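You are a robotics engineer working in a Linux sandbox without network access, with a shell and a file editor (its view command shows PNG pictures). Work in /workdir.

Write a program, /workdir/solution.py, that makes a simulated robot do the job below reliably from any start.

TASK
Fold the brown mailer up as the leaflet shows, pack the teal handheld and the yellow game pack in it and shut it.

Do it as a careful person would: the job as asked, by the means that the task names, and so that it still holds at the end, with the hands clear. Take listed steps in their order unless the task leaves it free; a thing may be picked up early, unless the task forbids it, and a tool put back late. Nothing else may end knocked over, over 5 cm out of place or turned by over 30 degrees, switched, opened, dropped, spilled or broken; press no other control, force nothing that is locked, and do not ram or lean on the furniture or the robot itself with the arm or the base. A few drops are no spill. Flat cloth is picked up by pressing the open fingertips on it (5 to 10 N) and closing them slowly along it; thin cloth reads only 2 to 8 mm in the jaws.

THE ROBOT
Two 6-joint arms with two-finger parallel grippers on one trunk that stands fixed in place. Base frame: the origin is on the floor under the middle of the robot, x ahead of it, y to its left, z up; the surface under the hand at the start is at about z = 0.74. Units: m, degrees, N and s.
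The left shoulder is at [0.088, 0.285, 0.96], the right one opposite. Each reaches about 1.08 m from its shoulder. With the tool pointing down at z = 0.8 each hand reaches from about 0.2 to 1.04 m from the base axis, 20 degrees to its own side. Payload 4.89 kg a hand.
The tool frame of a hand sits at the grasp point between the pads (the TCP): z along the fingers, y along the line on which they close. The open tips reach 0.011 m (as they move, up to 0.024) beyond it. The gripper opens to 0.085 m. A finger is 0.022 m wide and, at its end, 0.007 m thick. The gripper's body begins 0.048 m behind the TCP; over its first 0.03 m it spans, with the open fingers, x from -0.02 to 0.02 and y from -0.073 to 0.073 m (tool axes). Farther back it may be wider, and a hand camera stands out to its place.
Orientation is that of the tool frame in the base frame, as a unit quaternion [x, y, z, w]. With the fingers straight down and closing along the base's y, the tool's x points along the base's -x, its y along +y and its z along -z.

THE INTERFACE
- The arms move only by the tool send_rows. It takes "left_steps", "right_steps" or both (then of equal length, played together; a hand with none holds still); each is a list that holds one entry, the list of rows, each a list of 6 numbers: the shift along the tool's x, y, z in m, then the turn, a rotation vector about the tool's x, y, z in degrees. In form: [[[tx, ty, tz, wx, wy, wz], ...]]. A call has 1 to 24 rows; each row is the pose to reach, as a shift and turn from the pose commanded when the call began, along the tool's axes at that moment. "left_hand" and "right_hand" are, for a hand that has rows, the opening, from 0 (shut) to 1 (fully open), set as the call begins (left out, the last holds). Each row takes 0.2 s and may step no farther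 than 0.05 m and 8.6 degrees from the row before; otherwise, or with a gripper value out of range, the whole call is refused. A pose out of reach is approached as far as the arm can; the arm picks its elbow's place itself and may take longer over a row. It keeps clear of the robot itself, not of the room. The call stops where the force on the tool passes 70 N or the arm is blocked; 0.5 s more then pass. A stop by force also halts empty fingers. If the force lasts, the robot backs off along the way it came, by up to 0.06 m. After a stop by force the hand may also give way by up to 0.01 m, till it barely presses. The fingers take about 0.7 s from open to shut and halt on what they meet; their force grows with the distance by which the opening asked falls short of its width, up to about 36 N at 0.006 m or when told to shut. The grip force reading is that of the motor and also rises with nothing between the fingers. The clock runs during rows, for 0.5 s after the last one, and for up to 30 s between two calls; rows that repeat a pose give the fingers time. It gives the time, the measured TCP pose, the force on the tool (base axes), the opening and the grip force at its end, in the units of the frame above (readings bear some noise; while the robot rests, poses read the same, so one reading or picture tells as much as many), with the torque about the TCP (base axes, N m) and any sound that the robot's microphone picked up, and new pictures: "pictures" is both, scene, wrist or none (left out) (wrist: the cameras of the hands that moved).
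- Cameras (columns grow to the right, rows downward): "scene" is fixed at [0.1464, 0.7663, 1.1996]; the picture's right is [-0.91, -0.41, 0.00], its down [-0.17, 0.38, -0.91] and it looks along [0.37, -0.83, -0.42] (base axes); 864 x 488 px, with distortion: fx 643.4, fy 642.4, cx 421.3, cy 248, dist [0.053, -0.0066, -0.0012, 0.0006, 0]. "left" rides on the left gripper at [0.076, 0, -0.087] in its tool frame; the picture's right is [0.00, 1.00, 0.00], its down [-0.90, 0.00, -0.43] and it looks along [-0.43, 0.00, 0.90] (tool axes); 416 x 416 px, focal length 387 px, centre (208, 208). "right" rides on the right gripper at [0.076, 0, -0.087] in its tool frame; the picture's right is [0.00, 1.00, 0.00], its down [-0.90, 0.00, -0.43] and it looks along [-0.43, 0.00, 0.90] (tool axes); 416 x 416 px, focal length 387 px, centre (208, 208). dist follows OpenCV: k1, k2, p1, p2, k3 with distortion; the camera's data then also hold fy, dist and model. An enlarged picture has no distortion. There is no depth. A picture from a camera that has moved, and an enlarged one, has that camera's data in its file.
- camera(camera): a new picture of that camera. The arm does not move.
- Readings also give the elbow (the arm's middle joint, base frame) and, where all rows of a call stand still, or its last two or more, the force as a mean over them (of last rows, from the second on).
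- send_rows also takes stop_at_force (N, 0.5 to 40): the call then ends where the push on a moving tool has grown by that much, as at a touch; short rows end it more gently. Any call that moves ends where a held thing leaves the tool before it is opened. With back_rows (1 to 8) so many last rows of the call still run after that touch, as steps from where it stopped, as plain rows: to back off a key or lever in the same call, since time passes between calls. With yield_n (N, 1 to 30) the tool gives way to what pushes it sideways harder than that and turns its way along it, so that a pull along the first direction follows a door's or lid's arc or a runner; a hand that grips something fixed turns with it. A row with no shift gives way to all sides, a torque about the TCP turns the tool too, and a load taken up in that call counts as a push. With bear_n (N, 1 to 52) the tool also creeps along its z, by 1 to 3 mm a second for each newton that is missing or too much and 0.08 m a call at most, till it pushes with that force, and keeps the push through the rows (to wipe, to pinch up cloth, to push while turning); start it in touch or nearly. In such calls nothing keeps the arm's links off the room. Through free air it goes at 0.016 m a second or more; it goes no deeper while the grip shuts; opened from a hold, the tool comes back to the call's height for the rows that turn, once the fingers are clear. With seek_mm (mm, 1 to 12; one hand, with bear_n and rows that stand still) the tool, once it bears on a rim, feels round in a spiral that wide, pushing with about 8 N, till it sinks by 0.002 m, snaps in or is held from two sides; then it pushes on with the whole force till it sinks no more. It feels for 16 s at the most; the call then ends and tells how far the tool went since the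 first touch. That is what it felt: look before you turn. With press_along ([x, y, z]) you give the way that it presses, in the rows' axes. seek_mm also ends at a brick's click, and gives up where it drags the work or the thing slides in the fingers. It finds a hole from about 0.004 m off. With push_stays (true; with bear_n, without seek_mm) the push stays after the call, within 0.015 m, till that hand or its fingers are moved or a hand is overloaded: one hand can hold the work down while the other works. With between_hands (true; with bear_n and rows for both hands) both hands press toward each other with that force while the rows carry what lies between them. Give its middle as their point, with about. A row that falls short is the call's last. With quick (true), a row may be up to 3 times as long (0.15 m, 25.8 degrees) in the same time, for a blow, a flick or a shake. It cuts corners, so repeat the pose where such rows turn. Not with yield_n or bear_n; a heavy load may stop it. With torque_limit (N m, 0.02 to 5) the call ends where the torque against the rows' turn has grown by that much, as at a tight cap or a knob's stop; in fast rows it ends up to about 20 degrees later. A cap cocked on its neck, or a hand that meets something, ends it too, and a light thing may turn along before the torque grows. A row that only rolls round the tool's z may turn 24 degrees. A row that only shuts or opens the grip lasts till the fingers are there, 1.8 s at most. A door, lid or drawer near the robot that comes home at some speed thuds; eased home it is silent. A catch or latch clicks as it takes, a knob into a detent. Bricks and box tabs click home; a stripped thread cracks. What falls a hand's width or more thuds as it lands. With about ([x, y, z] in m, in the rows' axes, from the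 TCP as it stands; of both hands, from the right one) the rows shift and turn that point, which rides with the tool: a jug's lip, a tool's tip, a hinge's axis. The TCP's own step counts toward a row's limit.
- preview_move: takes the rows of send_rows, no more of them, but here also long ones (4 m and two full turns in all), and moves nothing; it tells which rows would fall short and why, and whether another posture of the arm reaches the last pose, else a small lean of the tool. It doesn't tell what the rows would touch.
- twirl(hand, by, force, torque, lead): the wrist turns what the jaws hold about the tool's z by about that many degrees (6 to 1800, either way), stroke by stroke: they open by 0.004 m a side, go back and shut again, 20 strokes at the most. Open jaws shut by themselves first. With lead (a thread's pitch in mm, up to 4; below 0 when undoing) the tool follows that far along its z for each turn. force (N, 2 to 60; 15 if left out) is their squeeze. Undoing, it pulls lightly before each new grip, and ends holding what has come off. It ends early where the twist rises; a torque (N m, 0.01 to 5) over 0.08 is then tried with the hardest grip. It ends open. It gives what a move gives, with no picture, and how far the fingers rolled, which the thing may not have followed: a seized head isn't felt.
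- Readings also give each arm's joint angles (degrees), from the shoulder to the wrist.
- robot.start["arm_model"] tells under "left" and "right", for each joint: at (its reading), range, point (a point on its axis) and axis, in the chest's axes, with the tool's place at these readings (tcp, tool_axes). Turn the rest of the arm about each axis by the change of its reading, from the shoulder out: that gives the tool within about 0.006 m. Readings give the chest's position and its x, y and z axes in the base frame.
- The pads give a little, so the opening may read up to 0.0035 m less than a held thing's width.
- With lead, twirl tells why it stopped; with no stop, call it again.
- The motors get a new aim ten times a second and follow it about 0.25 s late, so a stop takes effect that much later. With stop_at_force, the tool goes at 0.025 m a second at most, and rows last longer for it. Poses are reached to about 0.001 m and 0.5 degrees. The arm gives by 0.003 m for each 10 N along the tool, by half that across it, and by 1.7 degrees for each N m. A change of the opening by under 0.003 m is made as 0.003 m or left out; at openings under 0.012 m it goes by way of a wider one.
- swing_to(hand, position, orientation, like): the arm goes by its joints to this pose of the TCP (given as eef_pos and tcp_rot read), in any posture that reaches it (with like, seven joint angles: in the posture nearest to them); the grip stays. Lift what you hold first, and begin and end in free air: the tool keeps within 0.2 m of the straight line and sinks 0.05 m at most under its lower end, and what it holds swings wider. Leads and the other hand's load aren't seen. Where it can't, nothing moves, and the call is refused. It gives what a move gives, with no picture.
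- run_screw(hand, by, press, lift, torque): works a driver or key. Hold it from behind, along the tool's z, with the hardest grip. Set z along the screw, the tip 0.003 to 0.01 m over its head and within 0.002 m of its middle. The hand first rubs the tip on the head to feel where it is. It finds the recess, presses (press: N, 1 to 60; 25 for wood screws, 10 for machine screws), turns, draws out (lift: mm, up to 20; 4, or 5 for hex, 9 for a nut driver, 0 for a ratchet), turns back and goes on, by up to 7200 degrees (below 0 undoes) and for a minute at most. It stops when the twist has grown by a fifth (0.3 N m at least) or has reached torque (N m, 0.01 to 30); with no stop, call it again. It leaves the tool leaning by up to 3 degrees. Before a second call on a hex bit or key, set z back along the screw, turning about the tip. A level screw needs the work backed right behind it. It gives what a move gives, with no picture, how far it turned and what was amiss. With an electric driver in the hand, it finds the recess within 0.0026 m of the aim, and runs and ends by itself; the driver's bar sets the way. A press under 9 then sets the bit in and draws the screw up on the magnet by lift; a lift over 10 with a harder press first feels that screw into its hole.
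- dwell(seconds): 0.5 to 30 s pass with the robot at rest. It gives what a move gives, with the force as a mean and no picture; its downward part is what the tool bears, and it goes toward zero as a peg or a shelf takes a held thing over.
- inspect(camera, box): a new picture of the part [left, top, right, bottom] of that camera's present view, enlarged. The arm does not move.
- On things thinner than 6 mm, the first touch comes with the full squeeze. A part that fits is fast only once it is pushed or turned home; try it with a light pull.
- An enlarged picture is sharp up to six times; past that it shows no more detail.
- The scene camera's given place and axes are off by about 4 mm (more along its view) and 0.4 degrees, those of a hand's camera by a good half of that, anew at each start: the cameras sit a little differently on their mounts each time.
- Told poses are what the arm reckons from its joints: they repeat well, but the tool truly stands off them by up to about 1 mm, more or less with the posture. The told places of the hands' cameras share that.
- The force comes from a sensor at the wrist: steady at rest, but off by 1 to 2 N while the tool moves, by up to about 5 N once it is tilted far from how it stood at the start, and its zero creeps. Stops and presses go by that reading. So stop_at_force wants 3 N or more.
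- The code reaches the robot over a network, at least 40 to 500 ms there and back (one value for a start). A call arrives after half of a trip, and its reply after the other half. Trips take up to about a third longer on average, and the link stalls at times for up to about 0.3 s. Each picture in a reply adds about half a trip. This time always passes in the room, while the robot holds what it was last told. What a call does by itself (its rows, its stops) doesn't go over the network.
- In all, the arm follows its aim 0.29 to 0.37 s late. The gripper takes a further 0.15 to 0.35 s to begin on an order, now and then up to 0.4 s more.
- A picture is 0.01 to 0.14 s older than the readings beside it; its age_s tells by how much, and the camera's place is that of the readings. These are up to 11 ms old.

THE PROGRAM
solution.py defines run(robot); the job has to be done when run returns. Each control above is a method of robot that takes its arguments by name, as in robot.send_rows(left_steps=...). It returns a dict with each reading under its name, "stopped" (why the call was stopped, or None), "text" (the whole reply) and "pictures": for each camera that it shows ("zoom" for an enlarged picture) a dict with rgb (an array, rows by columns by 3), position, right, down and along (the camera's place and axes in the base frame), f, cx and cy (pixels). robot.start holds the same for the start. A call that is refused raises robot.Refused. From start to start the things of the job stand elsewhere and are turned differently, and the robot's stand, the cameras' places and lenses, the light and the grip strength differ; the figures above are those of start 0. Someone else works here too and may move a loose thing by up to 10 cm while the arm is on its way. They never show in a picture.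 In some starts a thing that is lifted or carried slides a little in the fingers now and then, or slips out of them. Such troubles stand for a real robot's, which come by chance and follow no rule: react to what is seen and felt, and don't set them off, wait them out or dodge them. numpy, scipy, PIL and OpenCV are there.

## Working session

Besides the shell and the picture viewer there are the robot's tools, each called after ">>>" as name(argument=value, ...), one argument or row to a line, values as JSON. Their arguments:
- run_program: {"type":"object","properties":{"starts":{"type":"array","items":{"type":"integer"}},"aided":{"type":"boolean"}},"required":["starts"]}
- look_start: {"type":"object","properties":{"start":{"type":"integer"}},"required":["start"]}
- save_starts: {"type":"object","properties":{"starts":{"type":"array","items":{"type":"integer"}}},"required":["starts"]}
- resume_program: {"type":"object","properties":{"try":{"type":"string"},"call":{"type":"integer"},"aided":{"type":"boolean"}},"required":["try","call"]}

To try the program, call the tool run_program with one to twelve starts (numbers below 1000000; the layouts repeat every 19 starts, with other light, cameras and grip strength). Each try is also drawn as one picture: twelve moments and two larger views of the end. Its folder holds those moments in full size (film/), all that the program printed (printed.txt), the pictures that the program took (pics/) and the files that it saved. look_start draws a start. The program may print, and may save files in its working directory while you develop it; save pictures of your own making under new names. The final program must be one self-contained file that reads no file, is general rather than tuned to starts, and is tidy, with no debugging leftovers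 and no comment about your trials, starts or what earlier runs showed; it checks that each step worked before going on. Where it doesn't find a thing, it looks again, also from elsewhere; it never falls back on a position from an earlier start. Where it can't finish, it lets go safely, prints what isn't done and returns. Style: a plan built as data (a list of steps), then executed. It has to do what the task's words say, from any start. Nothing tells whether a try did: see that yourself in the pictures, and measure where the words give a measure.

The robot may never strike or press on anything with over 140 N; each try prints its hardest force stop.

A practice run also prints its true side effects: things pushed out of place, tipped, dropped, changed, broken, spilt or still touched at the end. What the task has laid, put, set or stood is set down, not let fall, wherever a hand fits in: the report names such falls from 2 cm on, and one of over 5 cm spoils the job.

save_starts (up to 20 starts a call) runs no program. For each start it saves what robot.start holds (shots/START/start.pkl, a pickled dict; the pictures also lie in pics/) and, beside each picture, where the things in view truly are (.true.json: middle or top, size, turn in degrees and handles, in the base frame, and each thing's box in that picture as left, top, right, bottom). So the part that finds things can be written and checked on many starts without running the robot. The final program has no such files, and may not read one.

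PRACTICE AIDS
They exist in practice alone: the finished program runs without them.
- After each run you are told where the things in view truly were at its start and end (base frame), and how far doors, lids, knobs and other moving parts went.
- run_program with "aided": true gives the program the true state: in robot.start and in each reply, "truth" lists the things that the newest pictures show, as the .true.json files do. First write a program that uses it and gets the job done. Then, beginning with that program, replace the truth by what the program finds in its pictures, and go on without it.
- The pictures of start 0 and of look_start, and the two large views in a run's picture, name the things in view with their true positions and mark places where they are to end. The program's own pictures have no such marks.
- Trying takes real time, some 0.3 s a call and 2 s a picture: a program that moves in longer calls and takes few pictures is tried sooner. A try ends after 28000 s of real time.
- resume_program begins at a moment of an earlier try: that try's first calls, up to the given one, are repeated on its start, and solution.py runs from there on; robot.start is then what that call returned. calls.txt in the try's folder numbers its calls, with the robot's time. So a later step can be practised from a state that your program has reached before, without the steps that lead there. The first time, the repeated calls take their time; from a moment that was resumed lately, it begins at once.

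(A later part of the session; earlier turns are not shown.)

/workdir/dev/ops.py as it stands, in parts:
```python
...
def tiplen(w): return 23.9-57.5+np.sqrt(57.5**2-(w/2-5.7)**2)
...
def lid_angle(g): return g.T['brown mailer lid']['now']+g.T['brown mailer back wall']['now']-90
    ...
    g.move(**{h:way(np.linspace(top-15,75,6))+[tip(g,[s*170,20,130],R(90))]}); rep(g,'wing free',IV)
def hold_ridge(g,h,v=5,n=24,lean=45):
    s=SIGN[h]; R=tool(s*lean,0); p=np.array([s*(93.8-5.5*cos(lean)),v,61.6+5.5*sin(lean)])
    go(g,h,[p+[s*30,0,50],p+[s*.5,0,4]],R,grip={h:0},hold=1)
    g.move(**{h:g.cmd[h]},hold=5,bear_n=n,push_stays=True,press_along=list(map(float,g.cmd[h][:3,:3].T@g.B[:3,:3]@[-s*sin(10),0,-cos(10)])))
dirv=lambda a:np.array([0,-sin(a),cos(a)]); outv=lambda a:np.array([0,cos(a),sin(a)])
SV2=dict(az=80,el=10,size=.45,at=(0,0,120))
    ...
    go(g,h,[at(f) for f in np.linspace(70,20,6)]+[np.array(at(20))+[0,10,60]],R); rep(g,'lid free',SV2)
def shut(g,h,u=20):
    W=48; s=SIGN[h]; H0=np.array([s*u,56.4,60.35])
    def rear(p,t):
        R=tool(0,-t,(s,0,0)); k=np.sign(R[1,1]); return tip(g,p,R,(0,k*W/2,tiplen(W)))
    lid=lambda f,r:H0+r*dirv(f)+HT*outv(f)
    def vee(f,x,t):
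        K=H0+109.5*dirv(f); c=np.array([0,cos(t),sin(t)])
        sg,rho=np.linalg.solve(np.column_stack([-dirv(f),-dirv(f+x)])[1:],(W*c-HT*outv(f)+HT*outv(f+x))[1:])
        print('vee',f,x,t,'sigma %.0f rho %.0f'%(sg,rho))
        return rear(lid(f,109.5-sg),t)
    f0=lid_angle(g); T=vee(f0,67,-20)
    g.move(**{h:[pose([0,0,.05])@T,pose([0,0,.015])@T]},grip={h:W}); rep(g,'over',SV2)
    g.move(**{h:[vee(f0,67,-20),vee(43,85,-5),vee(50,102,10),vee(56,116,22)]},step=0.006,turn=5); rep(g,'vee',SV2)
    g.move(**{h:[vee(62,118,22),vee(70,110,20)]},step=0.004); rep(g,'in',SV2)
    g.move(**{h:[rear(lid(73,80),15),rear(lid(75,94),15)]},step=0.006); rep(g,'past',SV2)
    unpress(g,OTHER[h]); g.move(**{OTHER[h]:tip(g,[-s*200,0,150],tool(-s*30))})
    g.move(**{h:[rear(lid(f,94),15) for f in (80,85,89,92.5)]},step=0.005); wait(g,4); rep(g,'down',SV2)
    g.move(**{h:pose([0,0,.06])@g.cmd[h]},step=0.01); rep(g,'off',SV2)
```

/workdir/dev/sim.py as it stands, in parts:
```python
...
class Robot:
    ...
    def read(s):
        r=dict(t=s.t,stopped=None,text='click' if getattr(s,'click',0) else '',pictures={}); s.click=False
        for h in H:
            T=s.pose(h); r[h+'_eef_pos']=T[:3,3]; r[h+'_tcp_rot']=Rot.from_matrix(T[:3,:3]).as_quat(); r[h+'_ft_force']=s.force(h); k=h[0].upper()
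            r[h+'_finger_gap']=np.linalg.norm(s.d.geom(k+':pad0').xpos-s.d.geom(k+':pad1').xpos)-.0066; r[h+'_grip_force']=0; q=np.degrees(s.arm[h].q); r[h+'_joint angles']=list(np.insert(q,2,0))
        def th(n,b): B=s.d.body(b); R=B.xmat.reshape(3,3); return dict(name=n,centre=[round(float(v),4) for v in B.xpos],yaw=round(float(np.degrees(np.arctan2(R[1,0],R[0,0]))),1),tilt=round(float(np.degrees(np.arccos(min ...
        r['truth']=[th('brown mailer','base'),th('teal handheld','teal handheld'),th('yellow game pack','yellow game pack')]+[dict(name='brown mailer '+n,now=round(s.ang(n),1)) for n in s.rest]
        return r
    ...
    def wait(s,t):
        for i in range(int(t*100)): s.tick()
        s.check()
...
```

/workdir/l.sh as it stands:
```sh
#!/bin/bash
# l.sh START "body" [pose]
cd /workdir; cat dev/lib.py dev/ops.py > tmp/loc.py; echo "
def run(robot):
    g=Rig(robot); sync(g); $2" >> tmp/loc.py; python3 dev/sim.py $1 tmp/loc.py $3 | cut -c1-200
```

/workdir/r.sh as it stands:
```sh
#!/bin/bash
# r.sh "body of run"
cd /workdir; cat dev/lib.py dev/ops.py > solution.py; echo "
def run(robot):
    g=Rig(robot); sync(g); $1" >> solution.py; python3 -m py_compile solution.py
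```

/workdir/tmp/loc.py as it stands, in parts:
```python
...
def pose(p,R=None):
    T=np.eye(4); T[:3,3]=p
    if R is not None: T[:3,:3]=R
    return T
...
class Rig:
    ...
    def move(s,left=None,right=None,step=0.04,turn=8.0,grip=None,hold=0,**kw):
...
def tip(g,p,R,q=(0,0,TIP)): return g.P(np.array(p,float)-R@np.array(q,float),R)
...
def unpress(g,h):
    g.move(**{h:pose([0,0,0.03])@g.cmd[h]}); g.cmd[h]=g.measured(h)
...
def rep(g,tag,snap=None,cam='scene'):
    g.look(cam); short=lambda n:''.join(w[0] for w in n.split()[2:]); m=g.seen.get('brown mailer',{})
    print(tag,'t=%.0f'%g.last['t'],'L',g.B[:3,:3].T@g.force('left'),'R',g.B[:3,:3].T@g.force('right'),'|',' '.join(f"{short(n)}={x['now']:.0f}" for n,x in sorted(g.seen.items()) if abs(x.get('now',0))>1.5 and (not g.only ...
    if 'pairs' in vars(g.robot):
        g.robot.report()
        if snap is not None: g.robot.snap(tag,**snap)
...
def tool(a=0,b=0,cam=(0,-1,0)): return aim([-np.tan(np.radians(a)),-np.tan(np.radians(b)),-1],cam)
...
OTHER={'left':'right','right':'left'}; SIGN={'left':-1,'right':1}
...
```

```bash
cd /workdir; python3 - <<'E'
s=open('dev/ops.py').read()
i=s.index('    def vee('); j=s.index("    g.move(**{h:[rear(lid(73")
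s=s[:i]+'''    def vee(f,x,rho):
        A=H0+109.5*dirv(f)+rho*dirv(f+x)+HT*outv(f+x); depth=HT-(A-H0)@outv(f)
        t=f-np.degrees(np.arccos(depth/W)); p=A+W*outv(t)
        print('vee',f,x,'t %.0f sigma %.0f'%(t,109.5-(p-H0)@dirv(f)))
        return rear(p,t)
    f0=lid_angle(g); T=vee(f0,67,40)
    g.move(**{h:[pose([0,0,.05])@T,pose([0,0,.015])@T]},grip={h:W}); rep(g,'over',SV2)
    g.move(**{h:[T,vee(44,82,39),vee(49,97,38),vee(53,108,37),vee(56,116,36)]},step=0.006,turn=5); rep(g,'vee',SV2)
    g.move(**{h:[vee(62,118,35),vee(66,115,34),vee(70,111,32)]},step=0.004); rep(g,'in',SV2)
'''+s[j:]
open('dev/ops.py','w').write(s)
E
./l.sh flap "$(cat tmp/b.txt)" | tail -32
```

```text
   touch: L:pad>b=54 L:pad>low=30 L:pad>liw=33 L:pad>lwt=9 | peak 49 0
20 t=346 L [-6.3  2.2 23.1] R [-0.3  1.1  0.9] | bw=91 llw=92 lwt=90 l=20 rlw=87 rwt=90 tf=65 | [0.4709, 0.0101, 0.7414] -89.9 0.1
   near: R:link~tuck flap=2
   touch: R:pad>tf=7 L:pad>low=10 L:pad>lwt=9 R:pad>l=4 | peak 25 3
78 t=353 L [-8.2  3.9 23.1] R [-1.3 -0.2  2.1] | bw=91 llw=92 lwt=90 l=77 rlw=88 rwt=90 tf=65 | [0.4714, 0.0093, 0.7414] -89.9 0.1
   touch: R:pad>l=3 L:pad>low=13 L:pad>lwt=10 | peak 25 3
lid free t=356 L [-7.4  4.4 22.9] R [-0.  0.  0.] | bw=91 llw=92 lwt=90 l=39 rlw=87 rwt=90 tf=65 | [0.4717, 0.0089, 0.7414] -89.9 0.1
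   touch: R:pad>l=3 L:pad>low=13 L:pad>lwt=10 | peak 25 2
vee 39.400000000000006 67 t 1 sigma 13
over t=359 L [-8.6  3.6 22.9] R [-0.  0.  0.] | bw=90 llw=92 lwt=90 l=39 rlw=87 rwt=90 tf=65 | [0.4722, 0.0082, 0.7414] -89.8 0.1
   touch: L:pad>low=23 L:pad>lwt=10 | peak 25 0
vee 44 82 t 10 sigma 20
vee 49 97 t 14 sigma 31
vee 53 108 t 13 sigma 41
vee 56 116 t 12 sigma 48
vee t=362 L [-5.7  1.1  8.6] R [ 2.  -4.   3.1] | bw=84 llw=92 lwt=90 l=69 rlw=88 rwt=90 tf=86 | [0.4766, 0.0061, 0.7415] -88.7 0.1
   touch: L:pad>low=23 R:pad>tf=6 R:pad>l=7 L:back>low=6 | peak 26 9
vee 62 118 t 15 sigma 50
vee 66 115 t 19 sigma 48
vee 70 111 t 21 sigma 46
in t=364 L [-10.7  -0.   23.6] R [0.8 0.  1.8] | bw=91 llw=92 lwt=90 l=74 rlw=88 rwt=90 tf=65 | [0.4921, -0.0025, 0.7414] -87.6 0.1
   touch: R:pad>l=3 R:pad>tf=8 L:back>low=11 L:pad>low=5 | peak 26 8
past t=366 L [-10.   -0.   22.6] R [0.2 0.3 1.8] | bw=91 llw=92 lwt=90 l=76 rlw=88 rwt=90 tf=65 | [0.4865, -0.0021, 0.7604] -88.6 19.7
   touch: R:pad>l=2 L:back>low=2 | peak 26 2
down t=374 L [-0. -0. -0.] R [-5.8  0.1 33.4] | bw=92 llw=92 lwt=90 l=87 rlw=88 rwt=90 tf=55 | [0.4858, -0.0019, 0.7656] -88.9 25.7
   touch: R:pad>l=32 L:back>low=0 | peak 25 37
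off t=376 L [-0. -0. -0.] R [0.  0.1 1.2] | bw=91 llw=92 lwt=90 l=55 rlw=88 rwt=90 tf=65 | [0.4872, -0.0021, 0.7628] -88.9 22.3
   touch: R:pad>l=8 | peak 0 34
end t=386 L [-0. -0. -0.] R [0.1 0.1 1.3] | bw=91 llw=92 lwt=90 l=55 rlw=88 rwt=90 tf=65 | [0.4872, -0.0021, 0.7628] -88.9 22.3
   touch: R:pad>l=1 | peak 0 1
   touch:  | peak 0 0
t=386
```

```bash
cd /workdir; cat dev/sim.py
```

```text
"""Rough local stand-in for the robot: floating compliant grippers + creased blank + arm capsules (clearance only)."""
import sys,pickle,copy,numpy as np,mujoco,cv2
from scipy.spatial.transform import Rotation as Rot
sys.path.insert(0,'/workdir/dev'); from layouts import truth
H=('left','right'); TH=2.7
def mir(p,su,sv=1): return [(su*a,sv*b) for a,b in p]
def rect(a,b,c,d): return [(a,c),(b,c),(b,d),(a,d)]
EAR=[(92.7,59.3),(140.5,59.3),(144,63),(144,97),(119,111),(92.7,113.5)]
WING=[(84.7,118),(100,122),(120,141),(134.3,163),(134.3,199.5),(84.7,217.5)]
FLAP=[(80.7,224.9),(80.7,256),(75,271),(60,277.5)]; FLAP+=mir(FLAP,-1)[::-1]
PAN={'base':(None,(0,0),None,rect(-95.9,95.9,-56.4,56.4),0),
 'front wall':('base',(0,-56.4),(-1,0),rect(-92.5,92.5,-115.2,-56.4),185),'back wall':('base',(0,56.4),(1,0),rect(-92.5,92.5,56.4,115.4),185),
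 'lid':('back wall',(0,115.4),(1,0),rect(-84.5,84.5,115.4,224.9),170),'tuck flap':('lid',(0,224.9),(1,0),FLAP,161)}
for n,s in (('right',1),('left',-1)):
    PAN[n+' front ear']=('front wall',(s*92.5,0),(0,-s),mir(EAR,s,-1),54); PAN[n+' back ear']=('back wall',(s*92.5,0),(0,-s),mir(EAR,s),54)
    PAN[n+' lid wing']=('lid',(s*84.5,0),(0,-s),mir(WING,s),100)
    PAN[n+' outer wall']=('base',(s*95.9,0),(0,-s),mir(rect(95.9,154.8,-58,58),s),116)
    PAN[n+' wall top']=(n+' outer wall',(s*154.8,0),(0,-s),mir(rect(154.8,161.7,-53.8,53.8),s),122)
    PAN[n+' inner wall']=(n+' wall top',(s*161.7,0),(0,-s),mir([(161.7,-53.6),(218.3,-50.6),(218.3,50.6),(161.7,53.6)],s),108)
f=lambda a:' '.join('%.5f'%x for x in np.ravel(a))
def panel(n):
    par,hp,ax,poly,w=PAN[n]; s=''
    if par: s=f'<body name="{n}" gravcomp=".76"><joint name="{n}" pos="{f(np.r_[hp,0]/1e3)}" axis="{f(np.r_[ax,0])}" armature="1e-4" damping="{w*2e-5}" frictionloss="{w*1e-4}"/>'
    s+=f'<geom name="{n}" type="mesh" mesh="{n}" density="800" friction="0.62" solref="0.006 1" solimp="0.95 0.99 0.001" rgba=".8 .62 .42 1"/>'
    return s+''.join(panel(c) for c in PAN if PAN[c][0]==n)+('</body>' if par else '')
def hand(h):
    k=h[0].upper(); g=lambda n,a,c='.25 .25 .25':f'<geom name="{k}:{n}" {a} rgba="{c} 1" class="h{k}"/>'
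    s=f'<body name="{h}" gravcomp="1">'+''.join(f'<joint name="{h}{i}" type="slide" axis="{f(np.eye(3)[i])}" stiffness="{(6000,6000,3400)[i]}" damping="200"/>' for i in range(3))
    s+=f'<joint name="{h}r" type="ball" stiffness="40" damping="1.6" armature="0.01" pos="0 0 0"/><inertial pos="0 0 0" mass="2" diaginertia=".01 .01 .01"/><body pos="0 0 -0.1384" gravcomp="1">'
    s+=g('body','type="cylinder" size=".039 .028" pos="0 0 .024"')+g('palm','type="box" size=".02 .037 .014" pos="0 0 .067"')
    s+=g('cam','type="box" size=".014 .014 .012" pos=".081 0 .041" euler="0 -25.4 0"')+g('stalk','type="capsule" size=".006" fromto=".03 0 .02 .08 0 .04"')+g('block','type="box" size=".01 .016 .023" pos="-.047 0 .05"')
    for j,q in enumerate(('1 0 0 0','0 0 0 1')):
        n=f'{h}{j}'
        s+=f'<body quat="{q}" gravcomp="1"><body pos="0 .0306 .0549" gravcomp="1"><joint name="{n}d" axis="1 0 0" range="0 47" armature=".005" damping=".1"/>'+g(f'driver{j}','type="capsule" size=".008" fromto="0 0 0 0 .0315 -.0061"')
        s+=f'<body name="{n}c" pos="0 .0315 -.0061" gravcomp="1"><joint axis="1 0 0" range="-90 0" armature=".001" stiffness="8" damping=".05"/>'+g(f'coupler{j}','type="box" size=".011 .0055 .03" pos="0 .003 .025" euler="-7 0 0"')+'</body></body>'
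        s+=f'<body pos="0 .0132 .0609" gravcomp="1"><joint axis="1 0 0" range="-17 47" armature=".001" stiffness=".05" springref="150" damping=".00125"/>'+g(f'link{j}','type="box" size=".0195 .005 .033" pos="0 .0185 .022" euler="-40 0 0"')
        s+=f'<body name="{n}f" pos="0 .055 .0375" gravcomp="1"><joint axis="1 0 0" range="-50 50" armature=".001" pos="0 -.018 .0065"/>'+g(f'back{j}','type="mesh" mesh="fol"')
        s+=g(f'pad{j}','type="box" size=".011 .0033 .01875" pos="0 -.0222 .03227" friction=".8" priority="1"','.9 .3 .3')+'</body></body></body>'
    return s+'</body></body>'
CAPS=[('shoulder',.062),('upper',.052),('elbow',.056),('fore',.042),('w1',.043),('w2',.043),('w3',.041)]
def model(T,xs):
    m=T['brown mailer']; q=lambda y:f(Rot.from_euler('z',y,degrees=True).as_quat()[[3,0,1,2]])
    x='<mujoco><option timestep="0.002" cone="elliptic" impratio="40" integrator="implicitfast"/><default><joint solreflimit=".005 1" solimplimit=".95 .99 .001"/>'
    x+='<default class="hL"><geom contype="2" conaffinity="5" solref=".004 1" solimp=".95 .99 .001" friction=".5"/></default><default class="hR"><geom contype="4" conaffinity="3" solref=".004 1" solimp=".95 .99 .001" friction=".5"/></default></default><asset>'
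    for n,p in PAN.items(): x+=f'<mesh name="{n}" vertex="{f([[a/1e3,b/1e3,z*TH/2e3] for a,b in p[3] for z in (-1,1)])}"/>'
    x+=f'<mesh name="fol" vertex="{f([[a,b,c] for a in (-.0105,.0105) for b,c in ((-.019,.0455),(-.0135,.0455),(-.011,.02),(.005,0),(0,-.005),(-.022,.002),(-.023,.01))])}"/></asset><worldbody>'
    x+='<geom name="table" type="box" size=".5 .8 .02" pos=".68 -.42 .72" friction=".6" rgba=".8 .8 .8 1" solref=".004 1"/><geom name="platform" type="box" size=".2 .55 .1" pos="-.03 0 .7" rgba=".2 .2 .3 1"/>'
    x+=f'<geom name="shelf" type="box" size=".15 .8 .02" pos="{xs+.15} -.42 1.268" rgba=".6 .6 .5 1"/>'
    l=T['mailer leaflet']; x+=f'<body pos="{f(l["centre"])}" quat="{q(l["yaw"])}"><geom name="leaflet" type="box" size=".21 .003 .162" euler="-35 0 0" rgba="1 1 1 1"/></body>'
    x+=f'<body name="base" gravcomp=".76" pos="{f(m["centre"][:2])} .74136" quat="{q(m["yaw"])}"><freejoint name="base"/>'+panel('base')+'</body>'
    for n,ms,c,sz in (('teal handheld',.12,'.1 .6 .65',(.06,.026,.009)),('yellow game pack',.03,'.9 .8 .1',(.026,.021,.0085))):
        x+=f'<body name="{n}" pos="{f(T[n]["centre"])}" quat="{q(T[n]["yaw"])}"><freejoint/><geom name="{n}" type="box" size="{f(sz)}" mass="{ms}" friction=".4" rgba="{c} 1"/></body>'
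    for h in H:
        x+=hand(h)+''.join(f'<body name="{h}{n}" mocap="true"><geom name="{h[0].upper()}:{n}" type="capsule" size="{r} .05" contype="0" conaffinity="0" rgba=".5 .65 .85 1"/></body>' for n,r in CAPS)
    x+='</worldbody><equality>'
    for h in H: x+=''.join(f'<connect anchor="0 0 0" body1="{h}{j}f" body2="{h}{j}c" solimp=".95 .99 .001" solref=".005 1"/>' for j in (0,1))+f'<joint joint1="{h}0d" joint2="{h}1d" solimp=".95 .99 .001" solref=".005 1"/>'
    x+='</equality><actuator>'+''.join(f'<position joint="{h}0d" kp="70" kv="3" forcerange="-4 4"/>' for h in H)+'</actuator></mujoco>'
    m=mujoco.MjModel.from_xml_string(x)
    return m
def P(p,R): T=np.eye(4); T[:3,3]=p; T[:3,:3]=R; return T
class Arm:
    def __init__(s,a):
        k=[0,1,3,4,5,6]; s.at=np.radians(np.array(a['at'])[k]); s.rng=np.radians(np.array(a['range'])[k]); s.p=np.array(a['point'])[k]+[0,0,.96]; s.a=np.array(a['axis'])[k]; s.a/=np.linalg.norm(s.a,axis=1)[:,None]
        s.T=P(np.array(a['tcp'])+[0,0,.96],Rot.from_matrix(np.array(a['tool_axes']).T).as_matrix()); s.q=s.at.copy()
    def fk(s,q):
        R=np.eye(3); t=np.zeros(3); ps=[]; ax=[]; Rs=Rot.from_rotvec(s.a*(q-s.at)[:,None]).as_matrix()
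        for i in range(6):
            ps.append(R@s.p[i]+t); ax.append(R@s.a[i]); t=R@(s.p[i]-Rs[i]@s.p[i])+t; R=R@Rs[i]
        return P(t,R)@s.T,np.array(ps),np.array(ax)
    def ik(s,G):
        s.q=getattr(s,'good',s.q).copy()
        for _ in range(30):
            T,ps,ax=s.fk(s.q); e=np.r_[G[:3,3]-T[:3,3],Rot.from_matrix(G[:3,:3]@T[:3,:3].T).as_rotvec()*.2]
            if np.linalg.norm(e)<2e-4: break
            J=np.vstack([np.cross(ax,T[:3,3]-ps).T,ax.T*.2]); s.q=np.clip(s.q+np.clip(J.T@np.linalg.solve(J@J.T+2e-4*np.eye(6),e),-.2,.2),*s.rng.T)
        if np.linalg.norm(e)<2e-3 and s.q[2]>.25: s.good=s.q.copy()
        u=lambda v:v/np.linalg.norm(v); z=T[:3,2]; wc=T[:3,3]-z*.242; side=u(ax[1]*(ax[1]@(ps[1]-ps[0]))); w=u(ps[4]-ps[3]); w2=u(wc-ps[4]); e2=ps[2]+side*.131
        s.caps=[(ps[0],ps[1]+side*.02),(ps[1],e2),(e2+side*.02,ps[2]),(ps[2],ps[3]),(ps[3]-w*.01,ps[4]+w*.015),(ps[4]-w2*.015,wc),(wc-z*.015,wc+z*.065)]
        return np.linalg.norm(e)
class Robot:
    class Refused(Exception): pass
    def __init__(s,n,box=None):
        T=truth(n); st=pickle.load(open(f'/workdir/shots/{n}/start.pkl','rb')); b=T['brown mailer']
        T.setdefault('mailer leaflet',dict(centre=[max(b['centre'][0]+.42,.9*(n==2)),0,.873],yaw=-90))
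        xs=max(.64,b['centre'][0]+.26)
        if box: b['centre'][:2]=box[:2]; b['yaw']=box[2]
        s.m=m=model(T,xs); s.d=d=mujoco.MjData(m); s.arm={h:Arm(st['arm_model'][h]) for h in H}; s.t=0
        s.cmd={h:P(st[h+'_eef_pos'],Rot.from_quat(st[h+'_tcp_rot']).as_matrix()) for h in H}; s.aim=copy.deepcopy(s.cmd); s.off={h:np.zeros(3) for h in H}; s.bear={h:None for h in H}; s.grip={h:0. for h in H}
        s.adr={h:m.joint(h+'0').qposadr[0] for h in H}; s.rest={n:0. for n in PAN if n!='base'}; s.lock=set(); s.J={n:(m.joint(n).id,m.joint(n).qposadr[0]) for n in s.rest}
        for h in H: s.put(h,s.cmd[h]); d.qpos[s.adr[h]:s.adr[h]+7]=m.qpos_spring[s.adr[h]:s.adr[h]+7]
        s.names=[m.geom(i).name for i in range(m.ngeom)]; L=[i for i,n in enumerate(s.names) if n[:2]=='L:']; R=[i for i,n in enumerate(s.names) if n[:2]=='R:']; gid=lambda n:m.geom(n).id
        tipg=lambda i:s.names[i][2:5] in('pad','bac'); armg=lambda i:s.names[i][2:] in dict(CAPS)
        pr=[(a,b) for a in L for b in R]+[(a,gid(n)) for a in L+R for n in ('leaflet','platform','shelf') if s.names[a][2:] not in('shoulder','upper')]+[(a,gid(n)) for a in L+R if not tipg(a) for n in ['table','teal handheld','yellow game pack']+list(PAN)]
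        pr+=[(a,b) for S in(L,R) for a in S if s.names[a][2:] in('cam','block','body','coupler0','coupler1') for b in S if s.names[b][2:] in('fore','upper','shoulder')]
        s.pairs=np.array(pr); s.near={}; s.touch={}; s.peak={h:0 for h in H}; mujoco.mj_forward(m,d); s.check(); s.start=s.read()
    def put(s,h,T): s.m.qpos_spring[s.adr[h]:s.adr[h]+7]=np.r_[T[:3,3]+s.off[h],Rot.from_matrix(T[:3,:3]).as_quat()[[3,0,1,2]]]
    def pose(s,h): b=s.d.body(h); return P(b.xpos,b.xmat.reshape(3,3))
    def raw(s,h): v=s.m.joint(h+'0').dofadr[0]; return s.d.qfrc_constraint[v:v+3].copy()
    def force(s,h): return vars(s).setdefault('F',{k:np.zeros(3) for k in H})[h].copy()
    def ang(s,n): return np.degrees(s.d.qpos[s.J[n][1]])
    def tick(s):
        m,d=s.m,s.d
        for n,(j,a) in s.J.items():
            th=np.degrees(d.qpos[a]); r=s.rest[n]
            if n not in s.lock:
                if th-r>9: r=max(r,min((.39+.001*th)*th-2,th-9)); r+=max(0,min(.61,.4+.00145*th)*th-r)*.01/2.2
                elif r-th>12: r+=min(0,(.595*th+ (0.38*r if r>0 else 0))-r)*.01/.8
                s.rest[n]=r
            e=th-r; m.jnt_stiffness[j]=PAN[n][4]*1.1e-3/np.radians(10)*(30 if n in s.lock else 1); m.qpos_spring[a]=np.radians(th-(e if n in s.lock else 8.5*np.tanh(e/8.5)+.006*e))
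        for h in H:
            ns=[h+' outer wall',h+' wall top',h+' inner wall']
            if ns[0] not in s.lock and sum(s.ang(n) for n in ns)>264 and s.ang(ns[0])>84:
                for n in ns: s.lock.add(n); s.rest[n]=90.
                s.click=True
            if s.bear[h]: dr,n=s.bear[h]; s.off[h]+=dr*np.clip((n+s.force(h)@dr)*.002,-.03,.03)*.01
            s.put(h,s.aim[h]); i=H.index(h); d.ctrl[i]+=np.clip(s.grip[h]-d.ctrl[i],-.012,.012); s.peak[h]=max(s.peak[h],np.linalg.norm(s.force(h)))
        mujoco.mj_step(m,d,5); s.t+=.01
        for h in H: s.F[h]=s.force(h)*.88+.12*s.raw(h)
    def check(s):
        m,d=s.m,s.d
        for h in H:
            A=s.arm[h]; e=A.ik(s.pose(h))
            if A.q[2]<.45: s.near[(h,'ELBOW')]=min(s.near.get((h,'ELBOW'),99),np.degrees(A.q[2]))
            if e>.002: s.near[(h,'UNREACHED')]=min(s.near.get((h,'UNREACHED'),0),-e*1e3)
            for (n,r),(a,b) in zip(CAPS,A.caps):
                i=m.body(h+n).mocapid[0]; d.mocap_pos[i]=(a+b)/2; q=np.zeros(4); mujoco.mju_quatZ2Vec(q,b-a); d.mocap_quat[i]=q; g=m.geom(h[0].upper()+':'+n).id; m.geom_size[g,1]=np.linalg.norm(b-a)/2; m.geom_rbound[g]=m.geom_size[g,1]+r; m.geom_aabb[g,5]=m.geom_rbound[g]
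        mujoco.mj_kinematics(m,d); a,b=s.pairs.T
        for i,j in s.pairs[np.linalg.norm(d.geom_xpos[a]-d.geom_xpos[b],axis=1)<m.geom_rbound[a]+m.geom_rbound[b]+.04]:
            x=mujoco.mj_geomDistance(m,d,i,j,.04,None)*1e3; k=(s.names[i],s.names[j])
            if x<(4 if k[1] in PAN else 35 if k[1][1]==':' else 14) and x!=0: s.near[k]=min(s.near.get(k,99),x)
        w=np.zeros(6)
        for c in range(d.ncon):
            k=sorted((s.names[d.contact[c].geom1],s.names[d.contact[c].geom2]))
            if k[0][1]==':' and k[1]!='table': mujoco.mj_contactForce(m,d,c,w); k=(k[0].rstrip('01'),k[1]); s.touch[k]=max(s.touch.get(k,0),w[0])
    def read(s):
        r=dict(t=s.t,stopped=None,text='click' if getattr(s,'click',0) else '',pictures={}); s.click=False
        for h in H:
            T=s.pose(h); r[h+'_eef_pos']=T[:3,3]; r[h+'_tcp_rot']=Rot.from_matrix(T[:3,:3]).as_quat(); r[h+'_ft_force']=s.force(h); k=h[0].upper()
            r[h+'_finger_gap']=np.linalg.norm(s.d.geom(k+':pad0').xpos-s.d.geom(k+':pad1').xpos)-.0066; r[h+'_grip_force']=0; q=np.degrees(s.arm[h].q); r[h+'_joint angles']=list(np.insert(q,2,0))
        def th(n,b): B=s.d.body(b); R=B.xmat.reshape(3,3); return dict(name=n,centre=[round(float(v),4) for v in B.xpos],yaw=round(float(np.degrees(np.arctan2(R[1,0],R[0,0]))),1),tilt=round(float(np.degrees(np.arccos(min(1,R[2,2])))),1))
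        r['truth']=[th('brown mailer','base'),th('teal handheld','teal handheld'),th('yellow game pack','yellow game pack')]+[dict(name='brown mailer '+n,now=round(s.ang(n),1)) for n in s.rest]
        return r
    def camera(s,camera): return s.read()
    def wait(s,t):
        for i in range(int(t*100)): s.tick()
        s.check()
    def dwell(s,seconds): s.wait(seconds); return s.read()
    def send_rows(s,bear_n=None,push_stays=False,press_along=(0,0,1),stop_at_force=None,**k):
        W={}
        for h in H:
            if h+'_steps' in k:
                s.cmd[h][:3,3]+=s.off[h]; s.aim[h]=s.cmd[h].copy(); s.off[h]=np.zeros(3); s.bear[h]=(s.cmd[h][:3,:3]@np.array(press_along,float),bear_n) if bear_n else None
                W[h]=np.vstack([np.zeros(6),k[h+'_steps'][0]]); dl=np.diff(W[h],axis=0); assert len(W[h])<26 and np.linalg.norm(dl[:,:3],axis=1).max()<.0501*(3 if k.get('quick') else 1)
            if h+'_hand' in k: g=k[h+'_hand']*.0854; s.grip[h]=float(np.arccos(np.clip((g/2-.0057)/.0575,-1,1))-np.arctan2(.044,.037))+(.06 if g==0 else 0)
        N=len(next(iter(W.values())))-1; f0={h:s.force(h) for h in W}; stop=None
        for i in range(N*20):
            for h,w in W.items():
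                x=w[i//20]+(w[i//20+1]-w[i//20])*(i%20+1)/20; s.aim[h]=s.cmd[h]@P(x[:3],Rot.from_rotvec(x[3:],degrees=True).as_matrix())
            s.tick()
            if i%20==19: s.check()
            if any(np.linalg.norm(s.force(h))>70 or (stop_at_force and np.linalg.norm(s.force(h)-f0[h])>stop_at_force) for h in W): stop='stopped by force'; break
        for h in W: s.cmd[h]=s.aim[h].copy()
        s.wait(.5+(.8 if bear_n else 0))
        for h in W:
            if not push_stays: s.bear[h]=None
        r=s.read(); r['stopped']=stop; s.wait(.1); return r
    def save(s,n='last'):
        pickle.dump({k:v for k,v in vars(s).items() if k not in('film','start')},open(f'/workdir/tmp/state_{n}.pkl','wb'))
    def load(s,n):
        vars(s).update(pickle.load(open(f'/workdir/tmp/state_{n}.pkl','rb'))); mujoco.mj_forward(s.m,s.d); s.near={}; s.touch={}; s.start=s.read()
    def report(s):
        o={}
        for (a,b),v in s.near.items(): k=a.rstrip('01')+'~'+b.rstrip('01'); o[k]=min(o.get(k,99),v)
        if o: print('   near:',' '.join(f'{k}={v:.0f}' for k,v in sorted(o.items(),key=lambda x:x[1])[:10]))
        print('   touch:',' '.join(f'{a}>{"".join(w[0] for w in b.split())}={v:.0f}' for (a,b),v in s.touch.items()),'| peak',*['%.0f'%s.peak[h] for h in H]); s.near={}; s.touch={}; s.peak={h:0 for h in H}
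    def draw(s,az=-35,el=25,size=.42,at=(0,20,70),N=330):
        B=s.d.body('base'); R=B.xmat.reshape(3,3); yaw=np.arctan2(R[1,0],R[0,0]); Z=Rot.from_euler('z',yaw).as_matrix(); c=B.xpos+Z@np.array(at)/1e3
        V=Z@Rot.from_euler('xz',[-el,az],degrees=True).as_matrix(); eye=c-V[:,1]*1.0; u=(np.arange(N)/N-.5)*size
        v=(V[:,1]+u[None,:,None]*V[:,0]-u[:,None,None]*V[:,2]).reshape(-1,3); v/=np.linalg.norm(v,axis=1)[:,None]
        hide=[i for i,n in enumerate(s.names) if n[2:] in('shoulder','upper','elbow','fore') or n in('platform','shelf') or (n=='leaflet' and abs(az)>80)]; s.m.geom_group[hide]=3
        gid=np.zeros(N*N,np.int32); dist=np.zeros(N*N); a=(s.m,s.d,eye,v.ravel(),np.array([1,0,0,0,0,0],np.uint8),1,-1,gid,dist)
        try: mujoco.mj_multiRay(*a,N*N,5.)
        except TypeError: mujoco.mj_multiRay(*a,None,N*N,5.)
        p=(v*dist[:,None]).reshape(N,N,3); n=np.cross(np.gradient(p,axis=0),np.gradient(p,axis=1)); n/=np.linalg.norm(n,axis=2,keepdims=True)+1e-12
        G=gid.reshape(N,N); im=s.m.geom_rgba[G,:3]*(.55+.6*abs(n@(V@[.45,-.55,.7])))[...,None]; im[G<0]=1; im[(G!=np.roll(G,1,0))|(G!=np.roll(G,1,1))]*=.5
        return (np.clip(im,0,1)[:,:,::-1]*255).astype(np.uint8)
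    def snap(s,tag='',**k):
        im=np.ascontiguousarray(s.draw(**k)); cv2.putText(im,tag,(4,14),0,.45,(0,0,255)); s.__dict__.setdefault('film',[]).append(im)
        F=s.film+[im*0]*(-len(s.film)%min(4,len(s.film))); c=min(4,len(s.film)); cv2.imwrite('/workdir/tmp/sim.png',np.vstack([np.hstack(F[i:i+c]) for i in range(0,len(F),c)]))
if __name__=='__main__':
    r=Robot(int(sys.argv[1]) if sys.argv[1].isdigit() else 4,eval(sys.argv[3]) if len(sys.argv)>3 else None); sys.argv[1].isdigit() or r.load(sys.argv[1]); ns={}; exec(compile(open(sys.argv[2]).read(),sys.argv[2],'exec'),ns); ns['run'](r); r.save(); r.report(); print('t=%.0f'%r.t)
```

View /workdir/tmp/sim.png

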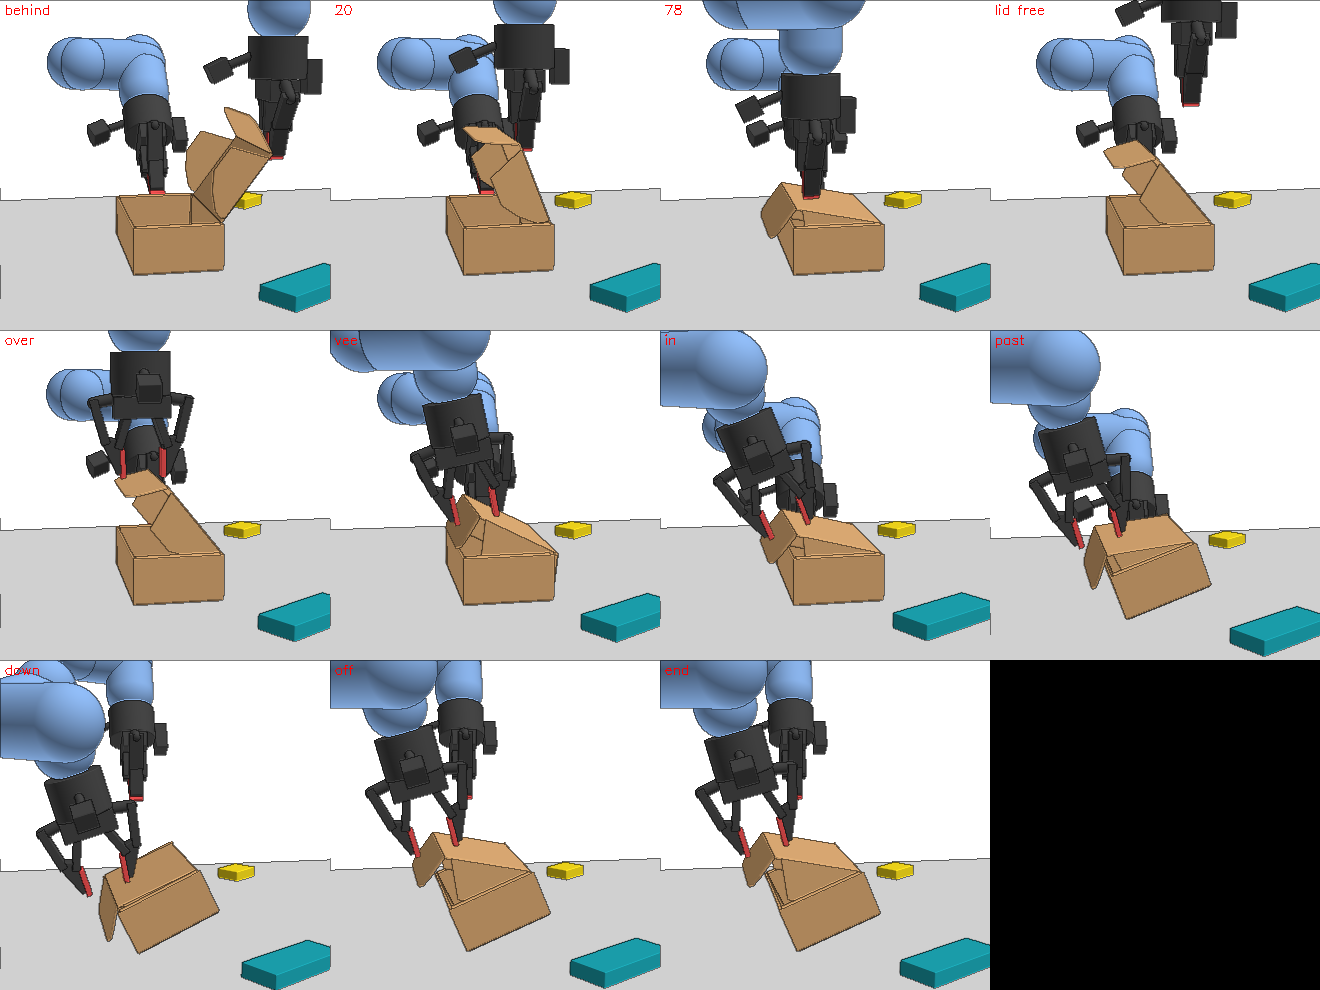

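```bash
cd /workdir; sed -i 's/    return m$/    m.opt.noslip_iterations=2\n    return m/; s/mujoco.mj_forward(s.m,s.d); s.near={}; s.touch={}; s.start=s.read()/s.m.opt.noslip_iterations=2; mujoco.mj_forward(s.m,s.d); s.near={}; s.touch={}; s.start=s.read()/' dev/sim.py
python3 - <<'E'
s=open('dev/ops.py').read()
i=s.index('def shut(')
s=s[:i]+'''def shut(g,h,u=10):
    s=SIGN[h]; H0=np.array([s*u,56.4,60.35])
    def rear(p,t,W):
        R=tool(0,-t,(s,0,0)); k=np.sign(R[1,1]); return tip(g,p,R,(0,k*W/2,tiplen(W)))
    lid=lambda f,r:H0+r*dirv(f)+HT*outv(f)
    def vee(f,x,sg,rho):
        A=H0+109.5*dirv(f)+rho*dirv(f+x)+HT*outv(f+x); p=lid(f,109.5-sg); d=p-A; W=np.linalg.norm(d); t=np.degrees(np.arctan2(d[2],d[1]))
        return rear(p,t,W),W,t
    f0=lid_angle(g); T,W,t=vee(f0,67,42,42)
    g.move(**{h:[pose([0,0,.05])@T,pose([0,0,.015])@T]},grip={h:W}); rep(g,'over',SV2)
    g.move(**{h:vee(f0+3,67,42,42)[0]},step=0.006)
    for k in np.linspace(0,1,7)[1:]:
        T,W,t=vee(f0+3+(55-f0-3)*k,67+(118-67)*k**.8,42-8*k,42-4*k); g.move(**{h:T},grip={h:W}); rep(g,f'vee {W:.0f} {t:.0f}',SV2 if k in(.5,1) else None)
    g.move(**{h:[vee(61,118,34,38)[0],vee(67,114,32,36)[0]]},step=0.004); rep(g,'in',SV2)
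    g.move(**{h:[rear(lid(f,78),t,W) for f,t in ((69,20),(72,8),(75,-4))]},step=0.006,turn=5); rep(g,'past',SV2)
    unpress(g,OTHER[h]); g.move(**{OTHER[h]:tip(g,[-s*200,0,150],tool(-s*30))})
    g.move(**{h:[rear(lid(f,78),-7,W) for f in (80,85,89,92.5)]},step=0.005); wait(g,4); rep(g,'down',SV2)
    g.move(**{h:pose([0,0,.06])@g.cmd[h]},step=0.01); rep(g,'off',SV2)
'''
s=s.replace("n=24,lean=45","n=32,lean=45")
open('dev/ops.py','w').write(s)
E
time ./l.sh flap "$(cat tmp/b.txt)" | tail -42
```

```text
behind t=345 L [-8.1  3.1 31.2] R [-0.  0.  0.] | bw=89 llw=92 lwt=90 l=-36 rlw=87 rwt=90 tf=65 | [0.4701, 0.0126, 0.7413] -90.0 0.1
   near: L:link~front wall=0 L:link~left inner wall=2 L:link~left outer wall=2 L:link~left wall top=3
   touch: L:pad>b=53 L:pad>low=31 L:pad>liw=33 L:pad>lwt=16 | peak 49 0
20 t=346 L [-5.5  1.  31.2] R [0.1 1.5 0.5] | bw=91 llw=92 lwt=90 l=19 rlw=87 rwt=90 tf=65 | [0.4695, 0.0123, 0.7413] -90.2 0.1
   near: R:link~tuck flap=2
   touch: L:pad>low=9 L:pad>lwt=17 R:pad>l=4 | peak 33 2
78 t=353 L [-5.2  1.8 31.6] R [-0.4  0.1  1.6] | bw=91 llw=92 lwt=90 l=77 rlw=88 rwt=90 tf=65 | [0.4694, 0.0119, 0.7413] -90.2 0.1
   touch: R:pad>l=5 L:pad>low=8 L:pad>lwt=16 | peak 33 3
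lid free t=356 L [-4.8  2.5 31.8] R [-0.  0.  0.] | bw=90 llw=92 lwt=90 l=39 rlw=88 rwt=90 tf=65 | [0.4696, 0.0118, 0.7414] -90.2 0.1
   touch: R:pad>l=1 L:pad>low=9 L:pad>lwt=14 | peak 33 2
over t=359 L [-4.6  3.  31.6] R [-0.  0.  0.] | bw=90 llw=92 lwt=90 l=39 rlw=88 rwt=90 tf=65 | [0.4697, 0.0118, 0.7413] -90.1 0.1
   touch: L:pad>low=10 L:pad>lwt=14 | peak 33 0
vee 65 -7 t=361 L [-4.5  3.7 31.9] R [-1.  -1.8  2. ] | bw=90 llw=92 lwt=90 l=47 rlw=88 rwt=90 tf=70 | [0.4699, 0.0117, 0.7414] -90.1 0.1
   touch: L:pad>low=10 L:pad>lwt=14 R:pad>l=2 R:pad>tf=3 | peak 33 4
vee 59 1 t=362 L [-4.4  5.1 31.7] R [-0.6 -2.8  2.5] | bw=88 llw=92 lwt=90 l=53 rlw=88 rwt=90 tf=76 | [0.4701, 0.0116, 0.7413] -90.1 0.1
   touch: R:pad>tf=4 L:pad>low=11 L:pad>lwt=12 | peak 33 5
vee 54 8 t=363 L [-4.3  6.7 32. ] R [-0.8 -3.5  2.7] | bw=86 llw=92 lwt=90 l=57 rlw=88 rwt=90 tf=82 | [0.4706, 0.0115, 0.7413] -90.0 0.1
   touch: R:pad>tf=5 L:pad>low=11 L:pad>lwt=10 | peak 33 5
vee 49 15 t=364 L [-4.1  7.9 31.7] R [ 0.7 -3.6  2.5] | bw=85 llw=92 lwt=90 l=60 rlw=88 rwt=90 tf=89 | [0.4709, 0.0114, 0.7414] -89.9 0.1
   touch: R:pad>tf=5 L:pad>low=11 L:pad>lwt=8 | peak 34 5
vee 44 22 t=364 L [-4.   9.1 32.2] R [-0.6 -3.9  2.5] | bw=85 llw=92 lwt=90 l=62 rlw=88 rwt=90 tf=96 | [0.4712, 0.0112, 0.7413] -89.8 0.1
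   touch: R:pad>tf=5 L:pad>low=10 L:pad>lwt=8 | peak 34 5
vee 40 29 t=365 L [-3.9  8.4 31.6] R [ 0.3 -3.8  2.8] | bw=85 llw=92 lwt=90 l=64 rlw=88 rwt=90 tf=104 | [0.4714, 0.0112, 0.7414] -89.8 0.1
   touch: R:pad>l=4 R:pad>tf=5 L:pad>low=10 L:pad>lwt=8 | peak 34 6
in t=367 L [-3.9  9.1 32. ] R [-0.8 -3.7  2.3] | bw=86 llw=92 lwt=90 l=73 rlw=88 rwt=90 tf=101 | [0.4714, 0.0112, 0.7414] -89.8 0.1
   touch: R:pad>l=5 R:pad>tf=5 L:pad>low=10 L:pad>lwt=8 | peak 34 7
past t=370 L [-3.7  5.3 31.8] R [-1.1  0.1  1.6] | bw=88 llw=92 lwt=90 l=78 rlw=88 rwt=90 tf=92 | [0.4711, 0.0109, 0.7414] -89.6 0.1
   touch: R:pad>l=7 R:pad>tf=4 L:pad>low=11 L:pad>lwt=9 | peak 34 7
down t=378 L [-0.  0.  0.] R [ 0.  -0.   3.9] | bw=89 llw=92 lwt=90 l=94 rlw=88 rwt=90 tf=85 | [0.4717, 0.0109, 0.7415] -89.6 0.1
   touch: R:pad>l=5 | peak 32 5
off t=380 L [-0.  0.  0.] R [ 0. -0.  0.] | bw=89 llw=92 lwt=90 l=94 rlw=88 rwt=90 tf=85 | [0.4717, 0.0109, 0.7414] -89.6 0.1
   touch:  | peak 0 4
end t=390 L [-0.  0.  0.] R [ 0. -0.  0.] | bw=89 llw=92 lwt=90 l=94 rlw=88 rwt=90 tf=86 | [0.4717, 0.0109, 0.7415] -89.6 0.1
   touch:  | peak 0 0
   touch:  | peak 0 0
t=390
real	0m9.219s
user	0m9.267s
sys	0m0.083s
```

```bash
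cd /workdir; ./r.sh "$(cat tmp/b.txt)"; tail -2 runs/042_start4/calls.txt | cut -c1-200
```

```text
255 387.2 s send_rows
256 387.2 s camera
```

>>> resume_program(
  try="042_start4",
  call=256,
  aided=true,
)

```text
start 4: the program ran to its end; ended at 458 s after 43 calls; force stops 0; side effects: return box lid is still touched; picture: runs/043_start4/film.png
truly, at the start (base frame, m): brown mailer middle [0.49, 0.09, 0.741], turned -96.0 degrees; teal handheld middle [0.609, -0.185, 0.749], turned 32.0 degrees; brown mailer inside top [0.494, 0.09, 0.743], turned -96.0 degrees; yellow game pack middle [0.657, 0.272, 0.748], turned -140.0 degrees; yellow cloth middle [0.69, -0.363, 0.756], its own corners [[0.665, -0.295, 0.741], [0.614, -0.378, 0.741], [0.744, -0.483, 0.741], [0.784, -0.305, 0.741]], 34% lying open; brown mailer right lid wing middle [0.649, -0.034, 0.741], turned to 0.0 degrees (shut 90.0, open 0.0); brown mailer right back ear middle [0.561, -0.036, 0.741], turned to 0.0 degrees (shut 90.0, open 0.0); brown mailer right inner wall middle [0.469, -0.1, 0.741], turned to 0.0 degrees (shut 90.0, open 0.0); mailer leaflet middle [0.927, -0.043, 0.873], turned -97.0 degrees; brown mailer right wall top middle [0.473, -0.068, 0.741], turned to 0.0 degrees (shut 90.0, open 0.0); brown mailer left inner wall middle [0.51, 0.279, 0.741], turned to 0.0 degrees (shut 90.0, open 0.0); brown mailer right outer wall middle [0.476, -0.035, 0.741], turned to -0.0 degrees (shut 90.0, open 0.0); brown mailer left wall top middle [0.507, 0.247, 0.741], turned to 0.0 degrees (shut 90.0, open 0.0); brown mailer left back ear middle [0.586, 0.198, 0.741], turned to 0.0 degrees (shut 90.0, open 0.0); brown mailer left lid wing middle [0.671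, 0.177, 0.741], turned to 0.0 degrees (shut 90.0, open 0.0); brown mailer left outer wall middle [0.503, 0.215, 0.741], turned to -0.0 degrees (shut 90.0, open 0.0)
truly, at the end (base frame, m): brown mailer middle [0.473, 0.015, 0.741], turned -93.0 degrees; teal handheld middle [0.609, -0.185, 0.749], turned 32.0 degrees; yellow game pack middle [0.657, 0.272, 0.748], turned -140.0 degrees; brown mailer tuck flap middle [0.413, 0.019, 0.855], turned to 53.3 degrees (shut 90.0, open 0.0); brown mailer lid middle [0.483, 0.015, 0.832], turned to 53.9 degrees (shut 90.0, open 0.0); brown mailer right lid wing middle [0.465, -0.067, 0.815], turned to 95.4 degrees (shut 90.0, open 0.0); brown mailer front wall middle [0.417, 0.019, 0.771], turned to 90.7 degrees (shut 90.0, open 0.0); brown mailer left lid wing middle [0.475, 0.098, 0.815], turned to 94.9 degrees (shut 90.0, open 0.0); brown mailer right wall top middle [0.467, -0.077, 0.801], turned to 86.0 degrees (shut 90.0, open 0.0); brown mailer left wall top middle [0.478, 0.108, 0.8], turned to 91.8 degrees (shut 90.0, open 0.0); brown mailer right inner wall middle [0.468, -0.074, 0.772], turned to 93.3 degrees (shut 90.0, open 0.0); brown mailer back wall middle [0.529, 0.012, 0.771], turned to 91.2 degrees (shut 90.0, open 0.0); brown mailer right outer wall middle [0.467, -0.081, 0.771], turned to 89.5 degrees (shut 90.0, open 0.0); brown mailer left inner wall middle [0.478, 0.104, 0.771], turned to 87.5 degrees (shut 90.0, open 0.0); brown mailer left outer wall middle [0.478, 0.111, 0.771], turned to 89.5 degrees (shut 90.0, open 0.0)
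truly, parts that move: brown mailer right lid wing turns from 90 (shut) to 0 (open) degrees: 0 at the start, 0 to 165.6 on the way, 95.4 at the end; brown mailer right back ear turns from 90 (shut) to 0 (open) degrees: 0 at the start, 0 to 0 on the way, 0 at the end; brown mailer right inner wall turns from 90 (shut) to 0 (open) degrees: 0 at the start, 0 to 93.3 on the way, 93.3 at the end; brown mailer right wall top turns from 90 (shut) to 0 (open) degrees: 0 at the start, 0 to 88 on the way, 86 at the end; brown mailer left inner wall turns from 90 (shut) to 0 (open) degrees: 0 at the start, 0 to 88.9 on the way, 87.5 at the end; brown mailer right outer wall turns from 90 (shut) to 0 (open) degrees: -0 at the start, -0 to 90.2 on the way, 89.5 at the end; brown mailer left wall top turns from 90 (shut) to 0 (open) degrees: 0 at the start, 0 to 93.1 on the way, 91.8 at the end; brown mailer left back ear turns from 90 (shut) to 0 (open) degrees: 0 at the start, 0 to 90 on the way, 90 at the end
behind t=402 L [-5.1 -4.9 30.9] R [ 0.7 -0.9  0.3] | bw=90 llw=95 lwt=92 l=-31 rlw=96 rwt=86 tf=67 | [0.469, 0.017, 0.741] -95.0 0
20 t=404 L [-4.6 -4.3 31. ] R [0.2 1.  0.8] | bw=91 llw=95 lwt=92 l=19 rlw=96 rwt=86 tf=66 | [0.469, 0.017, 0.741] -95.0 0
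78 t=412 L [-3.8 -4.5 31. ] R [-0.9  0.8  3.3] | bw=91 llw=100 lwt=92 l=76 rlw=96 rwt=86 tf=66 | [0.469, 0.017, 0.741] -95.0 0
lid free t=414 L [-3.9 -4.4 31.3] R [-0.  -2.1  0.1] | bw=91 llw=100 lwt=92 l=74 rlw=96 rwt=86 tf=66 | [0.469, 0.017, 0.741] -95.0 0
over t=418 L [-3.6 -3.5 31.2] R [-0.7 -1.4  1.5] | bw=91 llw=100 lwt=92 l=74 rlw=96 rwt=86 tf=66 | [0.469, 0.017, 0.741] -95.0 0
vee 65 24 t=422 L [-3.2 -3.6 30.8] R [-1.9 -2.9  2.8] | bw=91 llw=100 lwt=92 l=74 rlw=96 rwt=86 tf=77 | [0.469, 0.016, 0.741] -95.0 0
vee 59 26 t=424 L [-3.5 -3.3 31.2] R [-0.8 -3.7  1.7] | bw=91 llw=100 lwt=92 l=74 rlw=96 rwt=86 tf=82 | [0.469, 0.016, 0.741] -95.0 0
vee 54 26 t=425 L [-3.7 -2.9 31.3] R [-1.1 -4.7  1.2] | bw=91 llw=101 lwt=92 l=74 rlw=96 rwt=86 tf=87 | [0.469, 0.016, 0.741] -95.0 0
vee 49 27 t=427 L [-4.2 -3.7 31.3] R [ 0.9 -8.7  1.9] | bw=90 llw=101 lwt=92 l=73 rlw=96 rwt=86 tf=90 | [0.47, 0.016, 0.741] -95.0 0
vee 44 28 t=428 L [-2.1 -1.7 30.1] R [  2.3 -10.1   3.7] | bw=88 llw=100 lwt=92 l=71 rlw=96 rwt=86 tf=91 | [0.471, 0.016, 0.741] -94.0 0
vee 40 29 t=430 L [ 0.2 -3.  32.8] R [  2.6 -12.5   3.9] | bw=87 llw=96 lwt=92 l=69 rlw=95 rwt=86 tf=93 | [0.472, 0.015, 0.741] -94.0 0
in t=433 L [-1.8 -1.9 32.3] R [  4.5 -16.8   9.2] | bw=86 llw=98 lwt=93 l=75 rlw=95 rwt=86 tf=86 | [0.473, 0.015, 0.741] -93.0 0
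past t=436 L [-1.8 -2.  33.1] R [ 1.  -0.3  2. ] | bw=91 llw=98 lwt=93 l=74 rlw=95 rwt=86 tf=67 | [0.473, 0.015, 0.741] -93.0 0
down t=445 L [ 0.1 -0.5  0.4] R [ 3.2  3.5 13.4] | bw=91 llw=95 lwt=92 l=87 rlw=95 rwt=86 tf=45 | [0.473, 0.015, 0.741] -93.0 0
off t=447 L [ 0.1 -0.7  0.5] R [ 0.9 -0.5 -0.2] | bw=91 llw=95 lwt=92 l=54 rlw=95 rwt=86 tf=53 | [0.473, 0.015, 0.741] -93.0 0
end t=457 L [ 0.  -0.5  0.6] R [ 0.8 -0.3  0.3] | bw=91 llw=95 lwt=92 l=54 rlw=95 rwt=86 tf=53 | [0.473, 0.015, 0.741] -93.0 0
```

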